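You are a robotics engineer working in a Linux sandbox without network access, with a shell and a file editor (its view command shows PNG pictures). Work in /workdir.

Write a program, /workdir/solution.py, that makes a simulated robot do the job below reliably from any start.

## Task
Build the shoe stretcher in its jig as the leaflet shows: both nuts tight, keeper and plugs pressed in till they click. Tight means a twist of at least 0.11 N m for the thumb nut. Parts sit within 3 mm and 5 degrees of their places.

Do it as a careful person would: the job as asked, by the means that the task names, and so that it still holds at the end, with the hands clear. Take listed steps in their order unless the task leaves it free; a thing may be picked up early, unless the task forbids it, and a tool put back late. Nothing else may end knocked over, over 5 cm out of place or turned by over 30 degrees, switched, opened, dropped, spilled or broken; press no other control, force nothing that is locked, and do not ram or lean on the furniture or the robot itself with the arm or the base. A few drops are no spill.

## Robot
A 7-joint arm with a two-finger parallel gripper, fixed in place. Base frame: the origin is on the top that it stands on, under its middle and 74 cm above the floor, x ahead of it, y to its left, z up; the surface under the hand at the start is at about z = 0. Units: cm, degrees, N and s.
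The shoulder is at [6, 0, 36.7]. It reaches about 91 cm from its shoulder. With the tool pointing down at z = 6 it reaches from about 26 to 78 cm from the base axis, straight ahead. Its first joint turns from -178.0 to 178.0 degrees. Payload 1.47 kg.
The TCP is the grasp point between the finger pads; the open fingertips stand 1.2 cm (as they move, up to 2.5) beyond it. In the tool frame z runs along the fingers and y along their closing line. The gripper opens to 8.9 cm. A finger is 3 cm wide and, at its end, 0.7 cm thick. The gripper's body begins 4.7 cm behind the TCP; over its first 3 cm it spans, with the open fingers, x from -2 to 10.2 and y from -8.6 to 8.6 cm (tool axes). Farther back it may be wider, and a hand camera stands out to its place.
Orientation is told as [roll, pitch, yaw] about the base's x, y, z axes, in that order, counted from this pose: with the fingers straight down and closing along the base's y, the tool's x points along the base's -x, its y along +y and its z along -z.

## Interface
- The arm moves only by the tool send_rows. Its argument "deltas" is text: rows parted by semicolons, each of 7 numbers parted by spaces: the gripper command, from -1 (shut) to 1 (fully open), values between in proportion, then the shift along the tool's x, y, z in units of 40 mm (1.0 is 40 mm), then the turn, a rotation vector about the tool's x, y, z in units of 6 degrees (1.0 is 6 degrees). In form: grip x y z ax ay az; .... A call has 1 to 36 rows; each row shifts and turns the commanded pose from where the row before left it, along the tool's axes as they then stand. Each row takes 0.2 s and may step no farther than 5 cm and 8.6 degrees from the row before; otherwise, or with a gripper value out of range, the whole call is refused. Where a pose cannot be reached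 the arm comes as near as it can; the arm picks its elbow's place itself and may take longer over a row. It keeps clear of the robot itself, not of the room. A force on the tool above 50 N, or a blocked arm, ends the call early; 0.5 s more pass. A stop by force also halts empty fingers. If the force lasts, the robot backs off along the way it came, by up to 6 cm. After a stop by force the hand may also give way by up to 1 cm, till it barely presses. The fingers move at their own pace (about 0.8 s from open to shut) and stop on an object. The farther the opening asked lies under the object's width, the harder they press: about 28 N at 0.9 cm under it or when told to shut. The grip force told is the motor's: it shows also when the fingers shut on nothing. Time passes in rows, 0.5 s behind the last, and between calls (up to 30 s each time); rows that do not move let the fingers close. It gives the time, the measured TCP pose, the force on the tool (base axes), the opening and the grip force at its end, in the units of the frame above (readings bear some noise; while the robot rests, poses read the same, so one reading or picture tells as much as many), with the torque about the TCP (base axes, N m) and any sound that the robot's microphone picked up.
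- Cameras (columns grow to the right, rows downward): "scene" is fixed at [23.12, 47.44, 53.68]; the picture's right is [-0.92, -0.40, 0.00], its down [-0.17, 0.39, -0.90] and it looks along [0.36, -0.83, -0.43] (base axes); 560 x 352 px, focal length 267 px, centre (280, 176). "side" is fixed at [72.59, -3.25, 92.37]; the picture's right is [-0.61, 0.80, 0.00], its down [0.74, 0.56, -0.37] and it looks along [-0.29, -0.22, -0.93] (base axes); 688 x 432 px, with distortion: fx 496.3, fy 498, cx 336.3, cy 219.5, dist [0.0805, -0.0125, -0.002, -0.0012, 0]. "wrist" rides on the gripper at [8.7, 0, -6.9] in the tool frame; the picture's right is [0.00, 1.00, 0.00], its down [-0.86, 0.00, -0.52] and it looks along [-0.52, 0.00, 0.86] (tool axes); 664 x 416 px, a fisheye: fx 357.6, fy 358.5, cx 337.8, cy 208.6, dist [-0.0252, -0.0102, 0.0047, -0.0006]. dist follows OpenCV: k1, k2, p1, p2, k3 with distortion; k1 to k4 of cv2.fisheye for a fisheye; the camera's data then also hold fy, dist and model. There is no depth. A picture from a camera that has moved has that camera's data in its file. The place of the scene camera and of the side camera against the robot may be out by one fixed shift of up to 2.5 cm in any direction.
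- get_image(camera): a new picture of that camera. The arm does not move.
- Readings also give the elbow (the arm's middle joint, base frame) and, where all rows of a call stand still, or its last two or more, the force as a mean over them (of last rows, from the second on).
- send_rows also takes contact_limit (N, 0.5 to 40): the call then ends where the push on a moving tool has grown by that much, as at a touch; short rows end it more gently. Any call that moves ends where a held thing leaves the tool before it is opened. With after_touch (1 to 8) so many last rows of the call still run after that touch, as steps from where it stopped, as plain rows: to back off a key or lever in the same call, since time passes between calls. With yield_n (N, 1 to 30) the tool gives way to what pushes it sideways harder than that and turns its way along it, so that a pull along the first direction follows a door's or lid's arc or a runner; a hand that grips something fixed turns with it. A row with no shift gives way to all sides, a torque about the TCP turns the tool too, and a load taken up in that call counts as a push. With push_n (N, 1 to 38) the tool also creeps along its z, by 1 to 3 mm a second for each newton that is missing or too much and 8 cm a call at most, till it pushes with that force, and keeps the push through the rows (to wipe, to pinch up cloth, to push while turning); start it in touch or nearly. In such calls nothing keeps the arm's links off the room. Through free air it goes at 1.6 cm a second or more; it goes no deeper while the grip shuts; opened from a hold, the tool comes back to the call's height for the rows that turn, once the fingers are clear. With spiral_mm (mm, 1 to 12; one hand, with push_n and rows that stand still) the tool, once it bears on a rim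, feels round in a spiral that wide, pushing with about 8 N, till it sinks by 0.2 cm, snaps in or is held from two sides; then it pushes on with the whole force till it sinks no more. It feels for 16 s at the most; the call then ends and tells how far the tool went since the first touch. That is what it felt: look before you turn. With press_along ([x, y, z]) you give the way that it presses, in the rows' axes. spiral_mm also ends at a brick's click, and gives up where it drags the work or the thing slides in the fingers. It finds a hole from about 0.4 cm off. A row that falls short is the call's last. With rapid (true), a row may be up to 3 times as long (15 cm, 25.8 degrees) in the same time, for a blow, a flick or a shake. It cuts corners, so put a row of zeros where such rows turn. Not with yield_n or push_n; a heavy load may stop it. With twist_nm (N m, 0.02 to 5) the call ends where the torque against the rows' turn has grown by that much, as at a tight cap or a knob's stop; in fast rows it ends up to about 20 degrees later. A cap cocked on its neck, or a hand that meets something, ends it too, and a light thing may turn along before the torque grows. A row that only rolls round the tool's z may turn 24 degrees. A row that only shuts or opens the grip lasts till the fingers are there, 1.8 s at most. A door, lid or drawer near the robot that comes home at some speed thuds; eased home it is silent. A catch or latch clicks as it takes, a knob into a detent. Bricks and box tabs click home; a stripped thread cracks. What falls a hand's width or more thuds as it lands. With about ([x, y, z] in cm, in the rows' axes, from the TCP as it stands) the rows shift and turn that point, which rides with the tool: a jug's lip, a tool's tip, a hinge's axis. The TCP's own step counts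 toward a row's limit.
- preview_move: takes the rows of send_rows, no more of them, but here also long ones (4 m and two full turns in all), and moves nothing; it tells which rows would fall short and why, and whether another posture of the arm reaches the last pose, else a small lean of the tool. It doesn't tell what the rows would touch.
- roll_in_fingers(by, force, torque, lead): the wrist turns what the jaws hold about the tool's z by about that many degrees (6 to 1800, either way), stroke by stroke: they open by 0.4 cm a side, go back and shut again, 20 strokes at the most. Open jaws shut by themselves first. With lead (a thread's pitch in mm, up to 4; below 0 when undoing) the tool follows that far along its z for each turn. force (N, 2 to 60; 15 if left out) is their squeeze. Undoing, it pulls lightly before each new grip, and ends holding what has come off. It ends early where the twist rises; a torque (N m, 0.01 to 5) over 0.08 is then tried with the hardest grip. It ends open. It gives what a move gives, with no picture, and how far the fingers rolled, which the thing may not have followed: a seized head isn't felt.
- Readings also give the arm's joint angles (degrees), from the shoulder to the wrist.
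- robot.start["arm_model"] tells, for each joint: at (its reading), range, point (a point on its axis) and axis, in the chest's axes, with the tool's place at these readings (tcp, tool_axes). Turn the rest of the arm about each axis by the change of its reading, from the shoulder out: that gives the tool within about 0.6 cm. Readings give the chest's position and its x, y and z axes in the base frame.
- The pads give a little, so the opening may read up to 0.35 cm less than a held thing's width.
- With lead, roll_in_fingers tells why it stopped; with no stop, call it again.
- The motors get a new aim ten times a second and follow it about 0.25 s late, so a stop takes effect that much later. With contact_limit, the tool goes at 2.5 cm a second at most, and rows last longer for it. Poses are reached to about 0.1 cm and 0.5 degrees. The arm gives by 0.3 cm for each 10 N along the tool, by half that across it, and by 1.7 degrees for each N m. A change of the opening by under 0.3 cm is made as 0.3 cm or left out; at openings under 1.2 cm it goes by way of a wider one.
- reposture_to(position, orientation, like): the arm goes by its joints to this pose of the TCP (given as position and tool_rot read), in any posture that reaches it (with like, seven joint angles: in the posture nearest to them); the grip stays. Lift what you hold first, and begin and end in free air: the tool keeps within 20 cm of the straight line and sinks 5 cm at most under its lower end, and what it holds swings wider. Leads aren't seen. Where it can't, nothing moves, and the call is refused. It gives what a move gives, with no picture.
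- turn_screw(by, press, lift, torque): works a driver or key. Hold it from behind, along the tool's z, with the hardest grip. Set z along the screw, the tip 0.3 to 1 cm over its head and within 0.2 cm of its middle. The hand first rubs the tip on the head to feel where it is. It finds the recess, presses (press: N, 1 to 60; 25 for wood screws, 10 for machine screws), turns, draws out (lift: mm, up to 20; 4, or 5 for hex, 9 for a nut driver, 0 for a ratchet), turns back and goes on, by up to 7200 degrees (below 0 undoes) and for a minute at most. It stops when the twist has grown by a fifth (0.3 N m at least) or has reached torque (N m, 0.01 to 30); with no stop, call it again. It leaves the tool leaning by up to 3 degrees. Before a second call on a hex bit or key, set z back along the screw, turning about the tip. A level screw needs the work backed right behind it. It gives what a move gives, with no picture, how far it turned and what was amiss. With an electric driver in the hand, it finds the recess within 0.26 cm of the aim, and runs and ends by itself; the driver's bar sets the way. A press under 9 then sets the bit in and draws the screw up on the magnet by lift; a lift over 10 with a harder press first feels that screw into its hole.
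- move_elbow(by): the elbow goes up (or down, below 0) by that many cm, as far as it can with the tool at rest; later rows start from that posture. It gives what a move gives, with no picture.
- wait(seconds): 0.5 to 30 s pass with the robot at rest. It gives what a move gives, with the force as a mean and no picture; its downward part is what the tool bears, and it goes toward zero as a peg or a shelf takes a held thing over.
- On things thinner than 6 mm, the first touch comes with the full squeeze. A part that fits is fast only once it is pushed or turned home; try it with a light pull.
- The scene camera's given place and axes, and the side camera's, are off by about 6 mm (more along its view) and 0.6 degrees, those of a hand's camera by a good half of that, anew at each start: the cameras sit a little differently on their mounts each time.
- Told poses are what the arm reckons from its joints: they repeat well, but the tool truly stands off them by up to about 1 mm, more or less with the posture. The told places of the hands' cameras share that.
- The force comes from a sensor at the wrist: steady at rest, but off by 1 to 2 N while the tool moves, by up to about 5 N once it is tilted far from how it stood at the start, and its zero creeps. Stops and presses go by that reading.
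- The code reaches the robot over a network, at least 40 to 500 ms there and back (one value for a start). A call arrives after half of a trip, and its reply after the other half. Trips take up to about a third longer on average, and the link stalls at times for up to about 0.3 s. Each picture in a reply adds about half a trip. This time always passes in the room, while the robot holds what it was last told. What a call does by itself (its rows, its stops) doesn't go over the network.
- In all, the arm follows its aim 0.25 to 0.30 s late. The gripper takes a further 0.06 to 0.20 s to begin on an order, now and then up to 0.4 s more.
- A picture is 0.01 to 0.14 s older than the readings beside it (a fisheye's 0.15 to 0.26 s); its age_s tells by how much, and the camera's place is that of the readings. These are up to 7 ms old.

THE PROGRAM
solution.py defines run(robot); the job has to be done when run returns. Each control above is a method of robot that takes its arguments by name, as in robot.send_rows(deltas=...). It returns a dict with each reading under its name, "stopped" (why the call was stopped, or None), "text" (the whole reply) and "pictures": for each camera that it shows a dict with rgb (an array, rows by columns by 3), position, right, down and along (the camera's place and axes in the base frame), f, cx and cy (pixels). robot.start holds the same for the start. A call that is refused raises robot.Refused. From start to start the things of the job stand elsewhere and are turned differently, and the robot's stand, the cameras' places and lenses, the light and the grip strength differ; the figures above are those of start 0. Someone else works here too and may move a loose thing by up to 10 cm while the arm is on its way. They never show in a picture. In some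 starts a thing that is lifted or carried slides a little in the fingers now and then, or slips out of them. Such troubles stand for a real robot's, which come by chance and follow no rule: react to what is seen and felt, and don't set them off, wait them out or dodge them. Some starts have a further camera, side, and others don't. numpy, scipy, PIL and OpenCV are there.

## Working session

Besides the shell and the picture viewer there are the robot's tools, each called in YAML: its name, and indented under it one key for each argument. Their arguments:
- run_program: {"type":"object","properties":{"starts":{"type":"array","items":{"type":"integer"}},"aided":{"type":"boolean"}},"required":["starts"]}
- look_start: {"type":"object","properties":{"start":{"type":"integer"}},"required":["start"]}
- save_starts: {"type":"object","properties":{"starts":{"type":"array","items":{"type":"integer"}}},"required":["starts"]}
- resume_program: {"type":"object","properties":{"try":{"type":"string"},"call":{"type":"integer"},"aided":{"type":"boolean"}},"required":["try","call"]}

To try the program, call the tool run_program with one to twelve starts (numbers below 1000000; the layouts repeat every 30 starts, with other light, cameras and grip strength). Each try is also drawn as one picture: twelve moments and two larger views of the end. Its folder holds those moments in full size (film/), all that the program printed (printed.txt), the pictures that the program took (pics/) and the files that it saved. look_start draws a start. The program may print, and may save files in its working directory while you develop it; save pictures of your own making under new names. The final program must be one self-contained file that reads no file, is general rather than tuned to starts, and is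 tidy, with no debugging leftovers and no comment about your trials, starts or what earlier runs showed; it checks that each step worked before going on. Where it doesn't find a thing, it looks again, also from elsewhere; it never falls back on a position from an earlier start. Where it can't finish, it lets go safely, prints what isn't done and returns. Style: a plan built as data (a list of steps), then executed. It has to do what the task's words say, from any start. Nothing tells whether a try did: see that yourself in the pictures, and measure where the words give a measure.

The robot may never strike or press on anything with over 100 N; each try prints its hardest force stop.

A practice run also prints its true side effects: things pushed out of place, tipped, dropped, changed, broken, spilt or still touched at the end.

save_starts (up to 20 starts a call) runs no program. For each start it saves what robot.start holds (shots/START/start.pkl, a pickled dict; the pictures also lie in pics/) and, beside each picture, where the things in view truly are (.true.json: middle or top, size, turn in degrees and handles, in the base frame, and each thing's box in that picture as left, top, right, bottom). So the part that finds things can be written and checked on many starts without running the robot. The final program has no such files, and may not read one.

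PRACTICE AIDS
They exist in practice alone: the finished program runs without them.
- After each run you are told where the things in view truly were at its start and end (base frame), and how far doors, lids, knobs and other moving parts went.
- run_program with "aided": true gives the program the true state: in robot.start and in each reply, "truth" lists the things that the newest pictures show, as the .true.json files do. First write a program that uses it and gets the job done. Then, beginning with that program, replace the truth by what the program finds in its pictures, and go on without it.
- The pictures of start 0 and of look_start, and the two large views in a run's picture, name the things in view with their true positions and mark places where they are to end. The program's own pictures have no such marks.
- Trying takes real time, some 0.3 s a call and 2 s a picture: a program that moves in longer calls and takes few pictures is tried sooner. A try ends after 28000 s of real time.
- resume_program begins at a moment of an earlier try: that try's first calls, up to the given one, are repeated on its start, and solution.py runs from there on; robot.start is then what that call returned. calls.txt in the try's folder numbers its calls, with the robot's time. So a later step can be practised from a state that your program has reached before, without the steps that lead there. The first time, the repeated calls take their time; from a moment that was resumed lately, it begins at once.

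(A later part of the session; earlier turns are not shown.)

```bash
cd /workdir/dev; cat src/35_shapes.py src/40_space.py
```

```text
# ---------------------------------------------------------------- the things' shapes

@dataclass
class Grip:
    """A place to pinch a thing. The jaws close along `across`, or in any direction square to `around`.

    The fingertips reach one of `depths` beyond the centre. A `rough` grip only serves to shift the thing.
    """
    centre: tuple
    width: float
    pieces: tuple
    across: np.ndarray = None
    around: np.ndarray = None
    depths: tuple = (0.6, 0.4, 0.25)
    rough: float = 0.0


@dataclass(eq=False)
class Shape:
    """Convex pieces with the colour that outlines them, dark holes that face up, and points of known colour.

    `rests` are the tilts at which it may be found lying, `lays` those at which it is best let go on the way to upright.
    """
    name: str
    pieces: list
    centre: tuple
    holes: np.ndarray = field(default_factory=lambda: np.zeros((0, 3)))
    samples: list = field(default_factory=list)
    grips: list = field(default_factory=list)
    creases: list = field(default_factory=list)
    rests: tuple = (0,)
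    lays: tuple = (0,)
    round: bool = False
    alike: list = field(default_factory=lambda: [np.eye(4)])

    def __post_init__(self):
        self.centre, self.holes = np.array(self.centre, float), np.array(self.holes, float)
        self.points = np.concatenate([piece for piece, _ in self.pieces])
        self.size = np.linalg.norm(self.points - self.centre, axis=1).max()
        self.colour = self.pieces[0][1]

    @cached_property
    def faces(self):
        """The face planes of each piece."""
        return [np.unique(ConvexHull(piece).equations.round(4), axis=0) for piece, _ in self.pieces]


HALF_TURNS = [np.eye(4), flat(0, 0, 0, np.pi)]


def lying(*levels, count=16):
    """A round piece about the x axis, from (radius, x) pairs."""
    return turned(*levels, count=count)[:, [2, 0, 1]]


def toe_shape(side):
    """A toe half; its rounded side faces side * y."""
    def section(x, top):
        width = np.interp(x, [-8.25, 0.5, 2.1, 3.7, 4.7, 5.7, 6.75, 7.45, 8.25], [2.6, 3.55, 3.6, 3.47, 3.29, 2.95, 2.35, 1.66, 0.4])
        return [(x, side * (y - 1.8), z) for y, z in
                [(0, 0), (width, 0), (width, top - 1.2), (0.88 * width, top - 0.35), (0.62 * width, top), (0, top)]]

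    def loft(*stations):
        return np.concatenate([section(x, top) for x, top in stations]), None

    mirror = np.array([1, side, 1])
    stud = np.array([5.55, -0.5, 0]) * mirror
    top = np.r_[box((-7.6, -5.4), (-1.3, -0.2), [2.6]), box((-4.1, -1.9), (-1.3, 0), [4.0]), box((1.2, 3.4, 4.6), (-1.3, 0.6), [2.6])]
    return Shape('toe half', [loft((-8.25, 2.6), (0.5, 2.6), (2.1, 2.6), (3.7, 2.6), (4.7, 2.6), (5.7, 2.6), (6.95, 2.6), (8.25, 1.8)),
                              loft((-4.75, 4.0), (-1.35, 4.0), (0.75, 2.6)),
                              (turned((0.21, 2.6), (0.21, 4.3), count=8, at=stud), 'steel')],
                 (-0.7, -0.2 * side, 1.5), np.array([(-3.03, -0.49, 4.07), (-6.43, -0.59, 2.67), (2.17, -0.1, 2.67)]) * mirror,
                 [(top * mirror, 'wood', 1.0)],
                 [Grip((2.0, 0, 1.25), 3.6, (0, 1), across=Y),
                  Grip((-2.6, -0.15 * side, 1.6), 3.3, (0, 1), across=Y, rough=0.3),
                  Grip((-6.0, -0.35 * side, 1.3), 3.0, (0, 1), across=Y, rough=1.5),
                  Grip(stud + Z * 3.6, 0.42, (2,), around=Z, rough=3.0)])


def heel_shape():
    back = ring(2.7, 0, 24)[6:19]
    top = box((-1.3, -0.2, 2.1), (-1.9, -1.1, 1.1, 1.9), [4.5])
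    return Shape('heel block', [(prism(np.r_[back, [(2.7, -2.7, 0), (2.7, 2.7, 0)]], 0, 4.55), None)], (0.3, 0, 2.2),
                 [(0.9, 1.6, 4.57), (0.9, -1.6, 4.57)],
                 [(top, 'wood', 1.2), (box((3.3, 3.8), (-2, -1, 1, 2), [4.5]), 'wood', -0.3),
                  (box((-1.5, -0.5, 0.5, 1.5), [0], [4.5]), 'spot', 0.3)],
                 [Grip((1.0, 0, 3.0), 5.4, (0,), across=Y, depths=(1.2, 0.4)),
                  Grip((0, 0, 2.2), 5.4, (0,), across=X, depths=(1.0, 0.4))])


def spindle_shape():
    yoke = np.array([(8.0, -0.85), (9.25, -2.9), (10.8, -2.9), (10.8, 2.9), (9.25, 2.9), (8.0, 0.85)])
    cuts = np.r_[np.linspace(-7.7, 0.3, 5), np.linspace(1.4, 8.0, 5)]
    rod = [(lying((0.41, a), (0.41, b), count=12), 'steel') for a, b in zip(cuts, cuts[1:]) if b != 1.4]
    pins = [(turned((0.27, -0.6), (0.27, -1.2), (0.17, -1.45), count=8, at=(9.9, y)), None) for y in (-2.1, 2.1)]
    return Shape('spindle', [(lying((0.95, -10.8), (1.25, -10.5), (1.25, -8.6), (0.7, -7.7)), 'red'),
                             (lying((1.48, 0.35), (1.48, 1.35), count=20), 'brass'), (prism(yoke, 0.6, 0.6), 'steel'),
                             (prism(yoke, -0.6, 0.55), None)] + rod + pins, (0.85, 0, 0),
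                 samples=[(box([-9.4], [0], [0]), 'red', 1.0), (box([0.85], (-0.9, 0, 0.9), [0]), 'brass', 1.5),
                          (box((-6, -4, -2, 3, 5, 7), [0], [0]), 'steel', 1.0), (box((9.3, 10.3), (-2.2, -1, 1, 2.2), [0.6]), 'steel', 1.0)],
                 grips=[Grip((x, 0, 0), 1.0, tuple(range(4, 12)), around=X, depths=(0.9, 0.5), rough=max(0, -0.3 * x))
                        for x in (3.3, 4.8, -1.7, -3.5, -5.3)])


def link_shape():
    end = ring(0.9, 0, 20)[:11]
    outline = np.r_[end + 2.2 * Y, -end - 2.2 * Y]
    return Shape('toe link', [(prism(outline, 0.3, 0.4), 'steel'), (prism(outline, 0, 0.3), None)], (0, 0, 0.2),
                 [(0, 2.2, 0.36), (0, -2.2, 0.36)], alike=HALF_TURNS,
                 grips=[Grip((0, 0, 0.2), 1.8, (0, 1), across=X, depths=(0.45, 0.3, 0.1)),
                        Grip((0, 0, 0.2), 6.2, (0, 1), across=Y, depths=(0.45, 0.3, 0.1), rough=1.0)])


TOES = {side: toe_shape(side) for side in (1, -1)}
HEEL, SPINDLE, LINK = heel_shape(), spindle_shape(), link_shape()
KEEPER = Shape('keeper', [(box((-0.88, 0.88), (-2.26, 2.26), (0.94, 1.63)), 'brass')]
               + [(turned((0.27, 0.94), (0.27, 0.25), (0.12, 0), count=10, at=(0, y)), 'brass') for y in (-1.6, 1.6)],
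               (0, 0, 1.25), creases=[box((-0.88, 0.88), (-2.26, 2.26), [z])[[0, 1, 3, 2]] for z in (0.94, 1.63)],
               rests=(0, 53, 90, 180), lays=(0, 53, 90, 100, 108), alike=HALF_TURNS,
               grips=[Grip((0, 0, 1.28), 1.8, (0, 1, 2), across=X, depths=(0.5, 0.35, 0.22)),
                      Grip((0, 0, 1.28), 4.6, (0, 1, 2), across=Y, depths=(0.5, 0.35, 0.22))])
NUT = Shape('thumb nut', [(turned((0.76, 0), (0.85, 0.09), (0.85, 0.91), (0.76, 1.0)), 'brass')], (0, 0, 0.5), [(0, 0, 1.0)],
            creases=[ring(r, z, 20) for r in (0.8, 0.27) for z in (0, 1.0)], rests=(0, 90), lays=(0, 20, 40), round=True,
            alike=[np.eye(4), pose(Z, DOWN)], grips=[Grip((0, 0, 0.5), 1.7, (0,), around=Z, depths=(0.3, 0.15, 0.55))])
PLUG = Shape('plug', [(turned((0.93, 0.93), (0.92, 1.66), (0.66, 1.9), (0.05, 2.0)), 'black'),
                      (turned((0.28, 0.93), (0.28, 0.3), (0.15, 0), count=10), 'black')], (0, 0, 1.35),
             creases=[ring(0.93, 0.93, 20), ring(0.92, 1.66, 20)], rests=(0, 51, 93, 143, 171, 180), lays=(0, 51, 91, 100), round=True,
             grips=[Grip((0, 0, 1.3), 1.86, (0, 1), around=Z, depths=(0.5, 0.3, 0.18))])
SPACER, KNURLED_NUT, SLEEVE = (Shape(name, [(turned((radius, 0), (radius, top)), colour)], (0, 0, top / 2), round=True)
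                               for name, radius, top, colour in [('spacer', 1.35, 1.35, 'brass'), ('knurled nut', 1.7, 1.4, 'black'),
                                                                 ('sleeve', 2.8, 5.0, 'red')])
BOARD = Shape('parts board', [(box((-21.75, 21.75), (-6.75, 6.75), (0.75, 0.8)), 'wood')]
              + [(box(x, y, (0.8, top)), None) for x, y, top in [
                  ((-19.35, -2.15), (3.8, 5.6), 2.1), ((-11.25, -9.25), (-4.7, -1.7), 2.55), ((0.65, 2.75), (-4.4, -2.0), 2.4),
                  ((8.1, 9.4), (-1.15, 1.7), 1.7), ((17.9, 19.25), (-2.05, 2.65), 2.1)]], (0, 0, 0.8),
              [(x, 4.72, 2.15) for x in (-18.55, -13.35, -8.15, -2.95)] + [(18.6, y, 2.15) for y in (-1.27, 1.93)],
              [(np.r_[box(np.arange(-21, 22, 3), (-6.1, 6.1), [0.8]), box((-21, 21), np.arange(-6, 7), [0.8])], 'wood', 1.0),
               (np.r_[box(np.arange(-21, 22, 3), (-7.6, 7.4), [0.8]), box((-22.6, 22.6), np.arange(-6, 7), [0.8])], 'wood', -1.0)])
LEAN = turn(X * rad(63))
LEAFLET = Shape('leaflet', [(box((-21, 21), (0, 9), [0]) @ LEAN.T, 'steel')], (0, 0, 0), samples=[
    (np.r_[box(np.arange(-20, 21, 2), [0.6], [0]), box((-20.4, 20.4), np.arange(1, 9), [0])] @ LEAN.T, 'steel', 1.0),
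    (np.r_[box(np.arange(-20, 21, 2), [-0.6], [0]), box((-21.8, 21.8), np.arange(1, 9), [0])] @ LEAN.T, 'steel', -1.0)])


# ---------------------------------------------------------------- free space

def filled(corners, step):
    """Points on the edges and faces of a box given by its 8 corners, in the order of box()."""
    c = corners.reshape(2, 2, 2, 3)
    counts = [max(2, math.ceil(np.linalg.norm(e - c[0, 0, 0]) / step) + 1) for e in (c[1, 0, 0], c[0, 1, 0], c[0, 0, 1])]
    share = np.stack(np.meshgrid(*(np.linspace(0, 1, n) for n in counts), indexing='ij'), -1).reshape(-1, 3)
    share = share[((share == 0) | (share == 1)).any(1)]
    weights = np.stack([1 - share, share], -1)
    return np.einsum('ni,nj,nk,ijkd->nd', weights[:, 0], weights[:, 1], weights[:, 2], c)


def finger_points(opening, narrowest=None, margin=0.1):
    """Points on the fingers, over the way that they close from `opening` to `narrowest`."""
    inner = (opening if narrowest is None else narrowest) / 2
    half, tip = opening / 2, max(tip_depth(opening), tip_depth(2 * inner))
    points = np.r_[filled(box((-1.5 - margin, 1.5 + margin), (inner, half + 0.7 + margin), (tip, tip - 1.5)), 0.45),
                   filled(box((-1.5 - margin, 1.5 + margin), (inner, half + 1.3 + margin), (tip - 1.5, tip - 4.0)), 0.8)]
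    return np.r_[points, points * (1, -1, 1)]


def body_points(opening):
    """Points on the fingers' links, the gripper's body and the camera."""
    half, tip = opening / 2, tip_depth(opening)
    return np.concatenate([filled(box((-1.6, 1.6), (-half - 2.2, half + 2.2), (tip - 4.0, tip - 5.6)), 1.6),
                           filled(box((-2, 2), (-half - 4.2, half + 4.2), (tip - 5.9, -8.0)), 1.8),
                           filled(box((6.8, 10.4), (-2.2, 2.2), (-4.7, -10.0)), 1.8),
                           filled(box((3.0, 9.0), (-1.2, 1.2), (-8.5, -13.0)), 1.8),
                           filled(box((-3.0, 3.0), (-6.0, 6.0), (-8.0, -11.0)), 2.0)]
                          + [ring(4.8, z, 14) for z in np.arange(-11, -26, -2.5)])


BOWL = np.r_[ring(1.0, 0, 12), ring(0.87, -0.5, 10), ring(0.5, -0.87, 6), [-Z]]


def link_points(points):
    """Points on the undersides of the forearm and the wrist, from the joints' points of many postures."""
    elbow, wrist, head = points[:, 3], points[:, 5], points[:, 6]
    balls = [(elbow + (wrist - elbow) * s, 7.5) for s in np.linspace(0, 1, 6)] + [((wrist + head) / 2, 6.0)]
    return np.concatenate([centre[:, None] + radius * BOWL for centre, radius in balls], 1)


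class Heights:
    """The height of whatever stands at each spot of the bench."""

    CORNER, CELL, SHAPE = np.array([-40.0, -90.0]), 0.125, (1440, 1200)

    def __init__(self, floor=0.0, cells=None):
        self.cells = np.full(self.SHAPE, floor, np.float32) if cells is None else cells
        self.coarse = None

    def plus(self, pieces):
        heights = Heights(cells=self.cells.copy())
        for piece in pieces:
            heights.add(piece)
        return heights

    def add(self, points, top=None, sunk=False):
        """Enters a convex piece, as high as its highest point; sunk: a hollow with its floor at `top`."""
        hull = cv2.convexHull(np.float32((points[:, :2] - self.CORNER) / self.CELL))[:, 0]
        low = np.clip(np.floor(hull.min(0)).astype(int), 0, self.SHAPE[::-1])
        high = np.clip(np.ceil(hull.max(0)).astype(int) + 1, 0, self.SHAPE[::-1])
        patch = self.cells[low[1]:high[1], low[0]:high[0]]
        if patch.size:
            mask = np.zeros(patch.shape, np.uint8)
            cv2.fillConvexPoly(mask, np.int32((hull - low) * 16), 1, shift=4)
            top = points[:, 2].max() if top is None else top
            patch[mask > 0] = top if sunk else np.maximum(patch[mask > 0], top)
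        self.coarse = None

    def at(self, points, wide=False):
        """Heights under points; wide: the greatest within about 1 cm."""
        cells, size = self.cells, self.CELL
        if wide:
            if self.coarse is None:
                self.coarse = cv2.dilate(np.ascontiguousarray(cv2.dilate(cells, np.ones((5, 5)))[::4, ::4]), np.ones((3, 3)))
            cells, size = self.coarse, 4 * size
        index = np.rint((points[..., :2] - self.CORNER) / size).astype(int)
        return cells[np.clip(index[..., 1], 0, cells.shape[0] - 1), np.clip(index[..., 0], 0, cells.shape[1] - 1)]

    def room(self, points, wide=False):
        """The least height of each set of points over what is under them."""
        return (points[..., 2] - self.at(points, wide)).min(-1)


def in_sight(heights, points, eyes, start):
    """Whether nothing stands between points and eyes, from a distance `start` off the points on."""
    line = points[..., None, :] + unit(eyes - points)[..., None, :] * np.geomspace(start, 16, 40)[:, None]
    return (line[..., 2] > heights.at(line)).all(-1) & ~behind_stand(eyes, points)


def robot_stand():
    """The raised plate that carries the arm, the arm's own column and the post behind it."""
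    return [box(*PLATE), ring(6.5, 22.0, 16, (6, 0)), ring(3.0, 44.0, 12, (6, 0)), ring(4.5, 90.0, 12, (-10, 17))]


def leaflet_steps(T):
    """Boxes that cover a leaning leaflet and its stand."""
    return [apply(T, box((-21.4, 21.4), (y - 0.3, 20), [min(27, 2 * y + 1.6)])) for y in np.arange(0, 14, 0.5)]


# In the jig's frame: the wall behind the bench, and the things of the next job.
WALL = box((-150, 150), (43.5, 150), [200])
NEXT_JOB = [box((44.5, 95), (-5, 24), [5.5]), box((52, 95), (-8, 24), [18]), box((43, 95), (23, 50), [27])]
```

```bash
cd /workdir/dev; cat src/45_find.py src/50_hand.py
```

```text
# ---------------------------------------------------------------- fitting a shape to pictures

LOOSE = np.array([2.0, 2.0, 2.0, 0.5, 0.5, 0.5])


def spaced(corners, pixels, step, most=200):
    """Evenly spaced points on a convex outline, about `step` pixels apart, and its normals there in the picture."""
    sides = np.roll(pixels, -1, 0) - pixels
    lengths = np.linalg.norm(sides, axis=1)
    ends = np.cumsum(lengths)
    count = int(np.clip(ends[-1] / step, 10, most))
    at = (np.arange(count) + 0.5) * ends[-1] / count
    side = np.searchsorted(ends, at)
    share = (1 - (ends[side] - at) / lengths[side])[:, None]
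    return corners[side] + share * (np.roll(corners, -1, 0)[side] - corners[side]), unit(sides[side, ::-1] * (1, -1))


def outline(shape, T, view):
    """For each coloured piece: its colour, points of its outline that no other piece covers, and their normals."""
    hulls = []
    for piece, colour in shape.pieces:
        if colour:
            pixels = np.float32(view.project(apply(T, piece)))
            order = cv2.convexHull(pixels, returnPoints=False)[:, 0]
            hulls.append((piece[order], pixels[order], colour))
    for corners, own, colour in hulls:
        points, normals = spaced(corners, own, 2.5, 60)
        beyond = view.project(apply(T, points)) + 1.5 * normals
        free = view.sees(apply(T, points))
        for _, pixels, _ in hulls:
            outward = unit((np.roll(pixels, -1, 0) - pixels)[:, ::-1] * (1, -1))
            free &= ((beyond[:, None] - pixels) * outward).sum(2).max(1) > 0.5
        if free.any():
            yield colour, points[free], normals[free]


def edge_marks(shape, T, view, reach):
    """Outline points with the pixels where their edges are found, the normals there, and how clear each edge is."""
    span = max(2.0, round(reach * view.scale(apply(T, shape.centre))))
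    steps = np.arange(-span - 2, span + 2.1, 0.5)
    for colour, points, normals in outline(shape, T, view):
        pixels = view.project(apply(T, points))
        line = pixels[:, None] + steps[:, None] * normals[:, None]
        match, clear = view.read(view.layer(colour), line), view.read(view.clear, line)
        change = np.linalg.norm(ndimage.gaussian_filter1d(view.read(view.rgb, line), 1.4, axis=1, order=1, mode='nearest'), axis=2)
        border = np.maximum(match[:, :-8], match[:, 1:-7]) * (1 - 0.85 * match[:, 8:]) * clear[:, :-8] * clear[:, 8:]
        best = (np.sqrt(change[:, 4:-4]) * border * (1 - 0.3 * (steps[4:-4] / span) ** 2)).argmax(1)
        rows = np.arange(len(best))
        before, peak, after = (change[rows, best + 4 + k] for k in (-1, 0, 1))
        offset = steps[best + 4] + np.clip(0.25 * (before - after) / np.minimum(before - 2 * peak + after, -1e-3), -0.5, 0.5)
        yield points, pixels + offset[:, None] * normals, normals, border[rows, best] * np.minimum(1, peak / 2.5)


HOLE_CELL = 0.04
HOLE_RADII = np.hypot(*np.meshgrid(*[np.arange(-13, 14) * HOLE_CELL] * 2))
HOLE_DISC, HOLE_RIM = soft((0.29 - HOLE_RADII) / 0.015), soft((0.09 - abs(HOLE_RADII - 0.44)) / 0.015)
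HOLE_FILTER = np.float32(HOLE_RIM / HOLE_RIM.sum() - HOLE_DISC / HOLE_DISC.sum())


def hole_marks(holes, T, view, reach):
    """The same for holes: two marks for each, one across and one down the picture."""
    count = int(max(reach, 0.2) / HOLE_CELL)
    steps = np.arange(-count - 13, count + 14) * HOLE_CELL
    grid = np.stack(np.meshgrid(steps, steps, [0.0]), -1)[:, :, 0]
    for hole in holes:
        if unit(view.eye - apply(T, hole)) @ T[:3, 2] < 0.3 or not view.sees(apply(T, hole + ring(0.45, 0, 4))).all():
            continue
        patch = view.read(view.layer('bright'), view.project(apply(T, hole + grid)))
        depth = cv2.matchTemplate(patch - patch.mean(), HOLE_FILTER, cv2.TM_CCORR)
        likeness = cv2.matchTemplate(patch, HOLE_FILTER, cv2.TM_CCOEFF_NORMED)
        row, col = np.unravel_index((np.minimum(depth, 0.6) * np.maximum(likeness, 0))[1:-1, 1:-1].argmax(), (2 * count - 1,) * 2)
        near = likeness[row:row + 3, col:col + 3]
        fine = [np.clip(0.5 * (a - c) / min(a - 2 * b + c, -1e-6), -1, 1) for a, b, c in (near[1], near[:, 1])]
        found = view.project(apply(T, hole + np.r_[(np.array([col, row]) + fine + 1 - count) * HOLE_CELL, 0]))
        clarity = soft((depth[row + 1, col + 1] - 0.1) / 0.02) * soft((near[1, 1] - 0.62) / 0.04)
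        yield np.array([hole, hole]), np.array([found, found]), np.eye(2), np.full(2, clarity)


def fit(shape, T, views, spread=LOOSE, reaches=(0.6, 0.35, 0.2, 0.12), axes=np.eye(3)):
    """Refines a pose, held to the given one by `spread` along and about `axes`. Also gives the share of marks that agree."""
    start = T
    prior = np.kron(np.eye(2), axes.T) / np.asarray(spread)[:, None]
    agreed = 0.0
    for reach in reaches:
        centre, rows = apply(T, shape.centre), []
        for view in views:
            for marks, worth in ((list(edge_marks(shape, T, view, reach)), 16.0), (list(hole_marks(shape.holes, T, view, reach)), None)):
                if marks:
                    points, found, normals, clarity = (np.concatenate(part) for part in zip(*marks))
                    points = apply(T, points)
                    pixels = view.project(points)
                    slope = np.stack([((view.project(points + 0.01 * e) - pixels) * normals).sum(1) / 0.01 for e in np.eye(3)], 1)
                    weight = np.full(len(points), min(1.0, worth / len(points)) if worth else 2.0)
                    rows.append((np.c_[slope, np.cross(points - centre, slope)], ((found - pixels) * normals).sum(1), clarity,
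                                 weight, np.full(len(points), view.scale(centre))))
        if not rows:
            return T, 0.0
        J, miss, clarity, weight, scale = (np.concatenate(part) for part in zip(*rows))
        gone = np.r_[centre - apply(start, shape.centre), turn_of(T[:3, :3] @ start[:3, :3].T)]
        noise, step = np.hypot(0.35, 0.025 * scale), np.zeros(6)
        for tolerance in np.maximum(np.array([1.0, 0.6, 0.35, 0.25])[:, None] * reach * scale, 1.5 * noise):
            w = weight * clarity / noise ** 2 / (1 + ((miss - J @ step) / tolerance) ** 2) ** 1.5
            step = np.linalg.solve(J.T @ (J * w[:, None]) + prior.T @ prior, J.T @ (w * miss) - prior.T @ prior @ gone)
        T = pose(centre + step[:3], turn(step[3:])) @ shifted(T, -centre)
        agreed = np.average(np.minimum(1, 1.6 * clarity) * soft(6 - 2 * abs(miss - J @ step) / noise), weights=weight)
    return T, agreed


def likeness(shape, poses, views):
    """How well the pictures show a shape's sample colours and holes, for each pose."""
    score = 0.0
    for points, layer, weight in shape.samples + [(hole[None], 'spot', 2.0 / len(shape.holes)) for hole in shape.holes]:
        world = apply(poses, points)
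        values = np.array([view.value(layer, world, np.nan) for view in views])
        count = np.isfinite(values).sum(0)
        score = score + weight * ((np.nansum(values, 0) + 0.1) / (count + 0.3)).mean(-1)
    return score


def peaks(image, least, apart):
    """Pixels of the local maxima of an image, highest first."""
    rows, cols = np.nonzero((image >= cv2.dilate(image, np.ones((apart, apart), np.uint8))) & (image > least))
    return np.c_[cols, rows][np.argsort(-image[rows, cols])].astype(float)


def blobs(view, colour, hidden=()):
    """Pixels in the middle of patches of a colour that are at least the size of a nut."""
    scale = view.focal[0] / (1.15 * view.eye[2])
    shown = view.layer(colour) * view.clear * (1 - view.mask(hidden, 2))
    inside = cv2.distanceTransform(np.uint8(cv2.GaussianBlur(shown, (0, 0), 0.22 * scale) > 0.42), cv2.DIST_L2, 3)
    near = cv2.dilate(inside, np.ones((int(1.5 * scale),) * 2, np.uint8)) < 3.2 * scale
    return peaks(cv2.GaussianBlur(inside, (0, 0), 0.25 * scale) * near, 0.2 * scale, int(1.4 * scale) | 1)


def thinned(points, apart):
    """Indices of the points that keep a distance from all earlier ones."""
    kept = []
    for index, point in enumerate(points):
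        if not kept or np.linalg.norm(points[kept] - point, axis=1).min() > apart:
            kept.append(index)
    return kept


@dataclass
class Scene:
    """What a small thing may rest on, what may stand before it, and pieces that could be taken for it."""
    floor: Heights
    heights: Heights
    hidden: list


PLUS = cv2.getStructuringElement(cv2.MORPH_CROSS, (3, 3))


class Patches:
    """Square cut-outs of a colour layer round a point, one for each picture and each facing its camera."""

    def __init__(self, views, colour, centre, size, cell, scene):
        self.centre, self.cell, self.count = centre, cell, int((size + 2.6) / cell)
        steps = np.arange(-self.count, self.count + 1) * cell
        self.cuts = []
        for view in views:
            back = unit(view.eye - centre)
            right = unit(np.cross(back, view.camera[:3, 1]))
            axes = np.c_[right, np.cross(back, right), back]
            plane = centre + np.stack(np.meshgrid(steps, steps), -1) @ axes[:, :2].T
            pixels = view.project(plane)
            known = view.sees(plane) * (1 - view.read(np.float32(view.mask(scene.hidden, 1)), pixels))
            sight = in_sight(scene.heights, plane[::3, ::3] + Z * 0.2, view.eye, size + 0.3)
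            known = known * cv2.resize(np.float32(sight), known.shape) ** 2 * 0.9 + 0.1 * known
            if known.mean() > 0.1:
                values = np.float32((2 * view.read(view.layer(colour), pixels) - 1) * known)
                self.cuts.append((values, axes, np.linalg.norm(view.eye - centre)))
        self.weights = unit([1 / distance for _, _, distance in self.cuts]) ** 2 * cell * cell

    def spots(self, points, axes, distance):
        local = (points - self.centre) @ axes
        return local[..., :2] * (distance / (distance - local[..., 2:])) / self.cell

    def stamps(self, shape, poses, axes, distance, count):
        """Silhouettes of the shape; the holes that face the camera are left out."""
        masks = np.zeros((len(poses), 2 * count + 1, 2 * count + 1), np.float32)
        layers = [(piece, 1.0) for piece, colour in shape.pieces if colour] + [(hole + ring(0.25, 0, 8), 0.0) for hole in shape.holes]
        for piece, value in layers:
            corners = np.int32(16 * (self.spots(apply(poses, piece), axes, distance) + count))
            for mask, hull, T in zip(masks, corners, poses):
                if value or T[:3, 2] @ axes[:, 2] > 0.3:
                    cv2.fillConvexPoly(mask, cv2.convexHull(hull), value, shift=4)
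        return [0.5 * (mask + cv2.erode(mask, PLUS)) for mask in masks]

    def gain(self, shape, T):
        """The area of the colour that a pose explains, less the area that it wrongly covers."""
        return sum(weight * (self.stamps(shape, T[None], axes, distance, self.count)[0] * values).sum()
                   for weight, (values, axes, distance) in zip(self.weights, self.cuts))

    def search(self, shape, rotations, floor):
        """For each rotation: the best pose near the centre that roughly rests on the floor, and its gain."""
        poses = pose(self.centre - rotations @ shape.centre, rotations)
        count = int(shape.size / self.cell) + 2
        shifts = box(*[np.arange(-1.6, 1.61, 0.16)] * 2, np.arange(-1.6, 1.61, 0.2))
        gains = np.zeros((len(poses), len(shifts)), np.float32)
        for weight, (values, axes, distance) in zip(self.weights, self.cuts):
            at = np.clip(np.rint(self.spots(self.centre + shifts, axes, distance)).astype(int) + self.count - count,
                         0, 2 * (self.count - count))
            for row, mask in zip(gains, self.stamps(shape, poses, axes, distance, count)):
                row += weight * cv2.matchTemplate(values, mask, cv2.TM_CCORR)[at[:, 1], at[:, 0]]
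        low = apply(poses, shape.points)[..., 2].min(1)[:, None] + shifts[:, 2]
        gains -= 0.4 * np.maximum(low - floor.at(self.centre + shifts, True) - 0.2, 0) + np.maximum(-low - 0.2, 0)
        best = gains.argmax(1)
        return shifted(poses, shifts[best]), gains[np.arange(len(poses)), best]


def crosses(faces, points, eye):
    """For each point, whether a convex piece with these faces stands between it and the eye."""
    out, slope = points @ faces[:, :3].T + faces[:, 3] + 0.025, unit(eye - points) @ faces[:, :3].T
    meet = -out / np.where(abs(slope) < 1e-6, 1e-6, slope)
    return np.where(slope < 0, meet, 0).max(1).clip(0) < np.where(slope > 0, meet, 99).min(1)


def contours(shape, T, views, heights):
    """The length of a pose's visible outlines and creases that the pictures show as edges, less what they don't."""
    total = 0.0
    for view in views:
        rims = [piece[cv2.convexHull(np.float32(view.project(apply(T, piece))), returnPoints=False)[:, 0]] for piece, _ in shape.pieces]
        points, normals = (np.concatenate(part) for part in zip(*(spaced(rim, view.project(apply(T, rim)), 1.0)
                                                                  for rim in rims + shape.creases)))
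        world = apply(T, points)
        shown = view.sees(world) & in_sight(heights, world + Z * 0.12, view.eye, 0.15)
        for faces in shape.faces:
            shown &= ~crosses(faces, points, apply(inv(T), view.eye))
        pixels = view.project(world[shown])
        cells = np.unique(np.rint(pixels / 1.5), axis=0, return_inverse=True, return_counts=True)
        values = view.read(view.layer('tones'), pixels[:, None] + np.arange(-3, 4)[:, None] * normals[shown][:, None])
        change = np.linalg.norm(values[:, 2:] - values[:, :-2], axis=2)
        ridge = change[:, 2] / np.maximum(change.max(1), 0.12)
        total += (np.clip(2.5 * ridge - 1.5, -1, 1) * np.minimum(1, 2 / cells[2][cells[1].ravel()])).sum() / view.scale(T[:3, 3])
    return total / len(views)


def attitudes(shape, fine):
    """Rotations in which a thing may lie, and for each whether it is one of its rests on a level floor."""
    tilts = [(tilt, 0) for tilt in shape.rests]
    if fine and shape.round and shape.grips:
        tilts += [(tilt, 1) for tilt in (25, 45, 70, 115, 158) if tilt < max(shape.rests)]
    if fine and shape is KEEPER:
        tilts += [(tilt, lean) for tilt in (0, 25, 53, 90, 135, 180) for lean in (-22, 1, 22)]
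    out = []
    for tilt, lean in tilts:
        level = tilt % 180 == 0 and abs(lean) < 2
        yaws = [0] if shape.round and level else np.arange(0, 180 if level else 360, 15 if fine else 24)
        out += [(turn(Z * rad(yaw)) @ turn(X * rad(lean)) @ turn(Y * rad(tilt)), lean == 0) for yaw in yaws]
    return np.array([rotation for rotation, _ in out]), np.array([rest for _, rest in out])


def unsupported(shape, T, floor):
    """How far a pose floats over the floor or sinks into it."""
    points = apply(T, shape.points)
    under = floor.at(points[:, None] + ring(0.25, 0, 6))
    return max((points[:, 2] - under.max(1)).min() - 0.1, 0) + max((under.min(1) - points[:, 2]).max() - 0.1, 0)
< truncated lines 260-323 >
... = floor.at(points[:, None] + np.r_[ring(1.5, 0, 6), ring(0, 0, 1)])
            anchors.append(points[wanted(points) & (abs(levels - base).min(1) < 0.05)])
    anchors = np.concatenate(anchors)
    anchors = anchors[thinned(anchors, 0.12)]
    found = []
    for shape in shapes if len(anchors) else []:
        rotations = turn(rad(np.arange(0, 360, 2 if shape.size > 5 else 4))[:, None] * Z)
        poses = pose(anchors[:, None] - rotations @ shape.holes[0], rotations)
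        hint = sum(view.value('spot', apply(poses, shape.holes[1:]), 0.2).sum(-1) for view in views)
        poses = poses[np.arange(len(poses))[:, None], np.argsort(-hint, axis=1)[:, :10]].reshape(-1, 4, 4)
        scores = likeness(shape, poses, views)
        order = np.argsort(-scores)[:60]
        for k in order[thinned(apply(poses[order], box((-2, 2), [0], [0])).reshape(-1, 6), 1.0)[:4]]:
            T, agreed = fit(shape, poses[k], views, np.r_[1, 1, 0.5, 0.02, 0.02, 0.2], (0.4, 0.25))
            found.append((likeness(shape, T[None], views)[0] + agreed + 3 * silhouette(shape, T, views)
                          - unsupported(shape, T, floor), shape, T))
    return sorted(found, key=lambda entry: -entry[0])


def find_spindle(views, wanted):
    """The spindle's pose, found from the red patches that may be its knob; and the share of its outline that agrees."""
    knobs = np.concatenate([view.at_height(blobs(view, 'red'), z) for view in views for z in (1.3, 2.2, 3.1, 4.0, 5.0)])
    knobs = knobs[wanted(knobs)]
    if not len(knobs):
        return None, 0.0
    yaw, pitch = (v.ravel()[:, None] for v in np.meshgrid(rad(np.arange(0, 360, 2.5)), rad([-12, -6, 0, 6, 12])))
    rotations = turn(yaw * Z) @ turn(pitch * Y)
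    poses = pose(knobs[thinned(knobs, 0.4)][:, None] + 9.4 * rotations[:, :, 0], rotations).reshape(-1, 4, 4)
    hint = sum(view.value('brass', apply(poses, [SPINDLE.centre]), 0.3)[:, 0] for view in views)
    poses = poses[np.argsort(-hint)[:400]]
    T = fit(SPINDLE, poses[likeness(SPINDLE, poses, views).argmax()], views, reaches=(0.8, 0.5))[0]
    return fit_spindle(T, views)


def fit_spindle(T, views, rolls=(0, -25, 25, -50, 50)):
    """Refines the spindle's pose from several rolls about its rod."""
    fits = [fit(SPINDLE, T @ pose(rotation=turn(X * rad(roll))), views, reaches=(0.5, 0.3, 0.2, 0.12)) for roll in rolls]
    return max(fits, key=lambda entry: entry[1] - 0.03 * tilt_of(entry[0]))


def find_fixture(shape, jig, views, xs, ys):
    """The pose of the board or the leaflet, which stand near a given place beside the jig."""
    x, y, yaw = (v.ravel() for v in np.meshgrid(xs, ys, rad([-4.5, -3, -1.5, 0, 1.5, 3, 4.5])))
    poses = jig @ pose(np.c_[x, y, 0 * x], turn(yaw[:, None] * Z))
    scores = likeness(shape, poses, views)
    if scores.max() < 0.4:
        return None
    return fit(shape, poses[scores.argmax()], views, np.r_[1, 1, 0.01, 1e-4, 1e-4, 0.05], (0.8, 0.5, 0.3))[0]


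def spot_small(shapes, views, scene, wanted):
    """All small things of one colour that the pictures show at wanted places, as (shape, pose, agreement)."""
    points = []
    for view in sorted(views, key=lambda view: view.eye[2]):
        pixels = blobs(view, shapes[0].colour, scene.hidden)
        near = view.at_height(pixels, 1.5)
        near = view.at_height(pixels, scene.floor.at(near, True) + shapes[0].centre[2] * 0.7)
        points.append(near[wanted(near) & view.sees(near) & (np.linalg.norm(near - view.eye, axis=1) < 62)])
    points, found = np.concatenate(points), []
    for point in points[thinned(points, 1.2)]:
        if all(np.linalg.norm((apply(T, shape.centre) - point)[:2]) > min(shape.size, 1.5) for shape, T, _ in found):
            near = sorted((view for view in views if view.sees(point)), key=lambda view: -view.scale(point))[:3]
            shape, T, agreed = find_small(shapes, point, near, scene)
            if agreed > 0.4 and all(np.linalg.norm(apply(T, shape.centre) - apply(U, other.centre)) > 1.2 for other, U, _ in found):
                found.append((shape, T, agreed))
    return found
# ---------------------------------------------------------------- moving the hand

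GIVE = 0.03  # cm for each N along the tool


class Hand:
    """Moves the hand by rows and keeps track of where it is."""

    def __init__(self, robot):
        self.robot, self.chain = robot, Chain(robot.start)
        self.lens = Lens()
        self.asked, self.load, self.gripped, self.clicked = FULL_OPENING, np.zeros((0, 3)), 0.0, False
        self.bumps = []
        self.note(robot.start)
        self.aim, self.unloaded = self.pose, self.force

    def note(self, reply):
        self.reply = reply
        self.pose = pose(reply['position'], Rotation.from_euler('xyz', reply['tool_rot'], degrees=True).as_matrix() @ DOWN)
        self.joints, self.opening = rad(reply['joint angles']), reply['width']
        self.force = np.array(reply['ft_force'], float)
        self.clicked |= any(sound in str(reply.get('heard')) for sound in ('snap', 'click'))
        if self.gripped and (self.opening < 0.4 * self.gripped or 'left the tool' in (reply['stopped'] or '')):
            self.load, self.gripped, self.aim = np.zeros((0, 3)), 0.0, self.pose
            raise Trouble('a part slipped out of the fingers')
        return reply

    def still(self):
        return [2 * self.asked / FULL_OPENING - 1, 0, 0, 0, 0, 0, 0]

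    def rows(self, poses, step=4.0, swing=rad(8)):
        rows, last = [], self.aim
        for goal in poses:
            far, angle = gap(last, goal)
            count = max(1, math.ceil(far / step), math.ceil(angle / swing))
            for T in between(last, goal, np.arange(1, count + 1) / count):
                move = inv(last) @ T
                rows.append([self.still()[0], *move[:3, 3] / 4, *turn_of(move[:3, :3]) / rad(6)])
                last = T
        return rows

    def send(self, rows, **options):
        text = '; '.join(' '.join('%.5f' % v for v in row) for row in rows)
        return self.note(self.robot.send_rows(deltas=text, **options))

    def follow(self, poses, step=4.0, swing=rad(8), **options):
        """Goes through the poses in straight lines; tells whether it came to the last one unhindered."""
        rows = self.rows(poses, step, swing)
        for first in range(0, len(rows), 36):
            if self.send(rows[first:first + 36], **options)['stopped']:
                self.aim = self.pose
                return False
        far, angle = gap(self.pose, poses[-1])
        arrived = far < 0.3 and angle < rad(1.5)
        self.aim = between(poses[-1], self.pose, [0.3])[0] if arrived else self.pose
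        return arrived

    def rise(self, height, step=2.0):
        return self.follow([shifted(self.aim, Z * height)], step)

    def touch(self, goal, force=3.0, step=0.25):
        """Creeps toward a pose till it meets something; tells whether it did."""
        self.unloaded, self.clicked = self.force, False
        self.follow([goal], step, contact_limit=force)
        return bool(self.reply['stopped'])

    def feel_round(self):
        """From a touch on a rim, feels for the hole."""
        self.send([self.still()] * 15, push_n=8, spiral_mm=3.5, press_along=[float(v) for v in -self.pose[2, :3]])
        self.aim = self.pose

    def bear_down(self, most, floor):
        """From a touch, pushes straight down in stages till a click, a force or a height; then eases off.

        Gives the force and the position that it came to.
        The arm gives sideways under load, so each stage also takes back the drift and the side force of the last.
        """
        start, back, load = self.pose, np.zeros(2), self.force - self.unloaded
        self.aim = aim = shifted(self.aim, -Z * GIVE * max(load[2], 0))
        for stage in range(14):
            if self.clicked or load[2] > most - 2 or self.pose[2, 3] < floor or stage and self.reply['stopped']:
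                break
            more = min(most - load[2], 5.0 if stage < 2 else 8.0)
            back = back - 0.8 * ((self.pose - start)[:2, 3] - 0.6 * GIVE * load[:2])
            back, aim = back * (1 + more / max(load[2], 8.0)), shifted(aim, -Z * GIVE * more)
            rows, self.aim = self.rows([shifted(aim, np.r_[back, 0])], 0.1), shifted(aim, np.r_[back, 0])
            self.send(rows + [self.still()] * 2)
            load = self.force - self.unloaded
        if self.reply['stopped']:
            self.aim = self.pose
        reached = self.pose[:3, 3]
        self.follow([pose(reached - np.r_[0.3 * (reached[:2] - start[:2, 3]), -0.03], start[:3, :3])], 0.4)
        return load[2], reached

    def roll(self, degrees, torque, lead):
        """Turns what stands between the open jaws; gives how far the fingers rolled and whether the torque was reached."""
        reply = self.note(self.robot.roll_in_fingers(by=degrees, torque=torque, lead=lead))
        self.aim, self.asked = self.pose, self.opening
        return abs(reply.get('fingers rolled', 0)), 'torque' in (reply['stopped'] or '')

    def unwind(self):
        """Rolls the wrist well back into its range."""
        self.follow([self.aim @ flat(0, 0, 0, np.clip(self.joints[6], -1.5, 1.5) - self.joints[6])], swing=rad(20))

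    def set_opening(self, opening):
        self.asked = float(np.clip(opening, 0, FULL_OPENING))
        self.load, self.gripped = np.zeros((0, 3)), 0.0
        self.send([self.still()])

    def look(self):
        picture = self.robot.get_image(camera='wrist')['pictures']['wrist']
        return View(picture, self.pose, self.opening, self.lens)

    def clearance(self, poses, q, heights, opening):
        """The least room, of fingers, load, body and arm, over the things on the bench for each pose."""
        near = np.r_[finger_points(opening)[::3], self.load]
        return np.minimum(heights.room(apply(poses, np.r_[near, body_points(opening)]), True),
                          heights.room(link_points(self.chain.forward(q)[1]), True) - 1.0)

    def exits(self, T, q, heights):
        """Free ways up from a pose, straight or toward the middle of the arm's range, each as (poses, last posture)."""
        out = T[:2, 3] - self.chain.shoulder[:2]
        slide = np.r_[unit(out) * np.clip(np.linalg.norm(out), 38, 66) - out, 0]
        ways = [[T, T, shifted(T, Z * lift)] for lift in (0, 4, 8, 13, 20, 28, 36)]
        if np.linalg.norm(slide) > 1:
            ways += [[T, shifted(T, Z * first), shifted(T, Z * lift + slide)]
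                     for first, lift in ((0, 4), (2, 6), (4, 8), (8, 13), (4, 20), (8, 30))]
        fine = np.array([np.concatenate([between(a, b, np.linspace(0.2, 1, 5)) for a, b in zip(way, way[1:])]) for way in ways])
        postures, reached = self.chain.solve(fine.reshape(-1, 4, 4), q, 16)
        room = self.clearance(fine.reshape(-1, 4, 4), postures, heights, self.opening).reshape(-1, 10)
        free = reached.reshape(-1, 10).all(1) & ((np.arange(len(ways)) < 7) | (room[:, 5:].min(1) > 0.8))
        return [(way[1:], last) for way, last, ok in zip(ways, postures[9::10], free) if ok]

    def usual_posture(self):
        """The elbow-up posture for the present pose."""
        q, reached = self.chain.solve(self.aim[None])
        return (q if reached[0] else self.chain.solve(self.aim[None], self.joints * (1, 1, 0, 1, 1, 1, 1))[0])[0]

    def route(self, goal, q_goal, heights, margin=2.0):
        """Poses that lead up, over whatever is in the way, and down to the goal; None if there are none."""
        q_now = self.usual_posture()
        starts = self.exits(self.aim, q_now, heights) or [([self.aim], q_now)]
        ends = self.exits(goal, q_goal, heights)
        pairs = sorted(((a, b) for a in starts for b in ends),
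                       key=lambda p: gap(self.aim, p[0][0][-1])[0] + gap(goal, p[1][0][-1])[0] + max(p[0][0][-1][2, 3], p[1][0][-1][2, 3]))
        for (up, qa), (down, qb) in pairs:
            count = max(2, math.ceil((abs(qb - qa) * (2.2, 2.2, 1, 1.6, 1, 1, 1)).max() / rad(7)))
            q = qa + (qb - qa) * np.linspace(0, 1, count + 1)[:, None]
            over = self.chain.forward(q)[0]
            if (self.clearance(over, q, heights, self.opening).min() > margin
                    and all(np.linalg.norm(over[:, :3, 3] - bump, axis=1).min() > 6 for bump in self.bumps)):
                way = [self.aim] + up + list(over[1:-1]) + down[::-1] + [goal]
                return [b for a, b in zip(way, way[1:]) if max(gap(a, b)) > 1e-3]
        return None

    def travel(self, goal, q_goal, heights, opening=None):
        """Goes to a pose through free air; an empty hand may be given an opening on the way."""
        self.straighten(heights, rad(45 if self.gripped else 28))
        if opening is not None and abs(opening - self.asked) > 0.05:
            self.set_opening(opening)
        for _ in range(3):
            way = self.route(goal, q_goal, heights)
            if way is None:
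                way = self.route(goal, q_goal, heights, 0.5)
            if way is None:
                raise Trouble('no free way for the hand')
            way = [self.aim] + way
            if len(way) == 1 or self.follow(way[1:], 3.0, rad(6)):
                return
            if self.reply['stopped']:
                self.bumps.append(self.pose[:3, 3])
                passed = np.argmin([sum(gap(self.pose, a)) + sum(gap(self.pose, b)) - sum(gap(a, b)) for a, b in zip(way, way[1:])])
                self.follow(way[passed::-1], 2.0, rad(6))
                raise Trouble('the hand has met something on its way')
            self.rise(5.0)
            self.unwind()
            self.straighten(heights, 0.0)
        raise Trouble('the hand does not come to its place')

    def straighten(self, heights, astray):
        """Takes an arm that has gone astray by this angle out into free air, and there back to the elbow-up posture."""
        q = self.usual_posture()
        if abs(q - self.joints).max() < astray:
            return
        for way, last in sorted(self.exits(self.aim, q, heights), key=lambda out: gap(self.aim, out[0][-1])[0]):
            if last[1] > rad(-8) and self.clearance(way[-1][None], last[None], heights, self.opening)[0] > 7 and self.follow(way):
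                with suppress(self.robot.Refused):
                    self.note(self.robot.reposture_to(position=self.reply['position'], orientation=self.reply['tool_rot'],
                                                      like=[float(a) for a in np.degrees(last)]))
                    self.aim = self.pose
                return

    def camera_poses(self, target, distance, slants, headings):
        """Tool poses from which the camera looks at the target, for each slant from the vertical and each heading."""
        slant, heading = (v.ravel() for v in np.meshgrid(slants, headings))
        axes = hand_axes(heading, rad(31.1) - slant)
        eye = target - distance * axes @ CAMERA_MOUNT[:3, 2]
        return pose(eye - axes @ CAMERA_MOUNT[:3, 3], axes)
```

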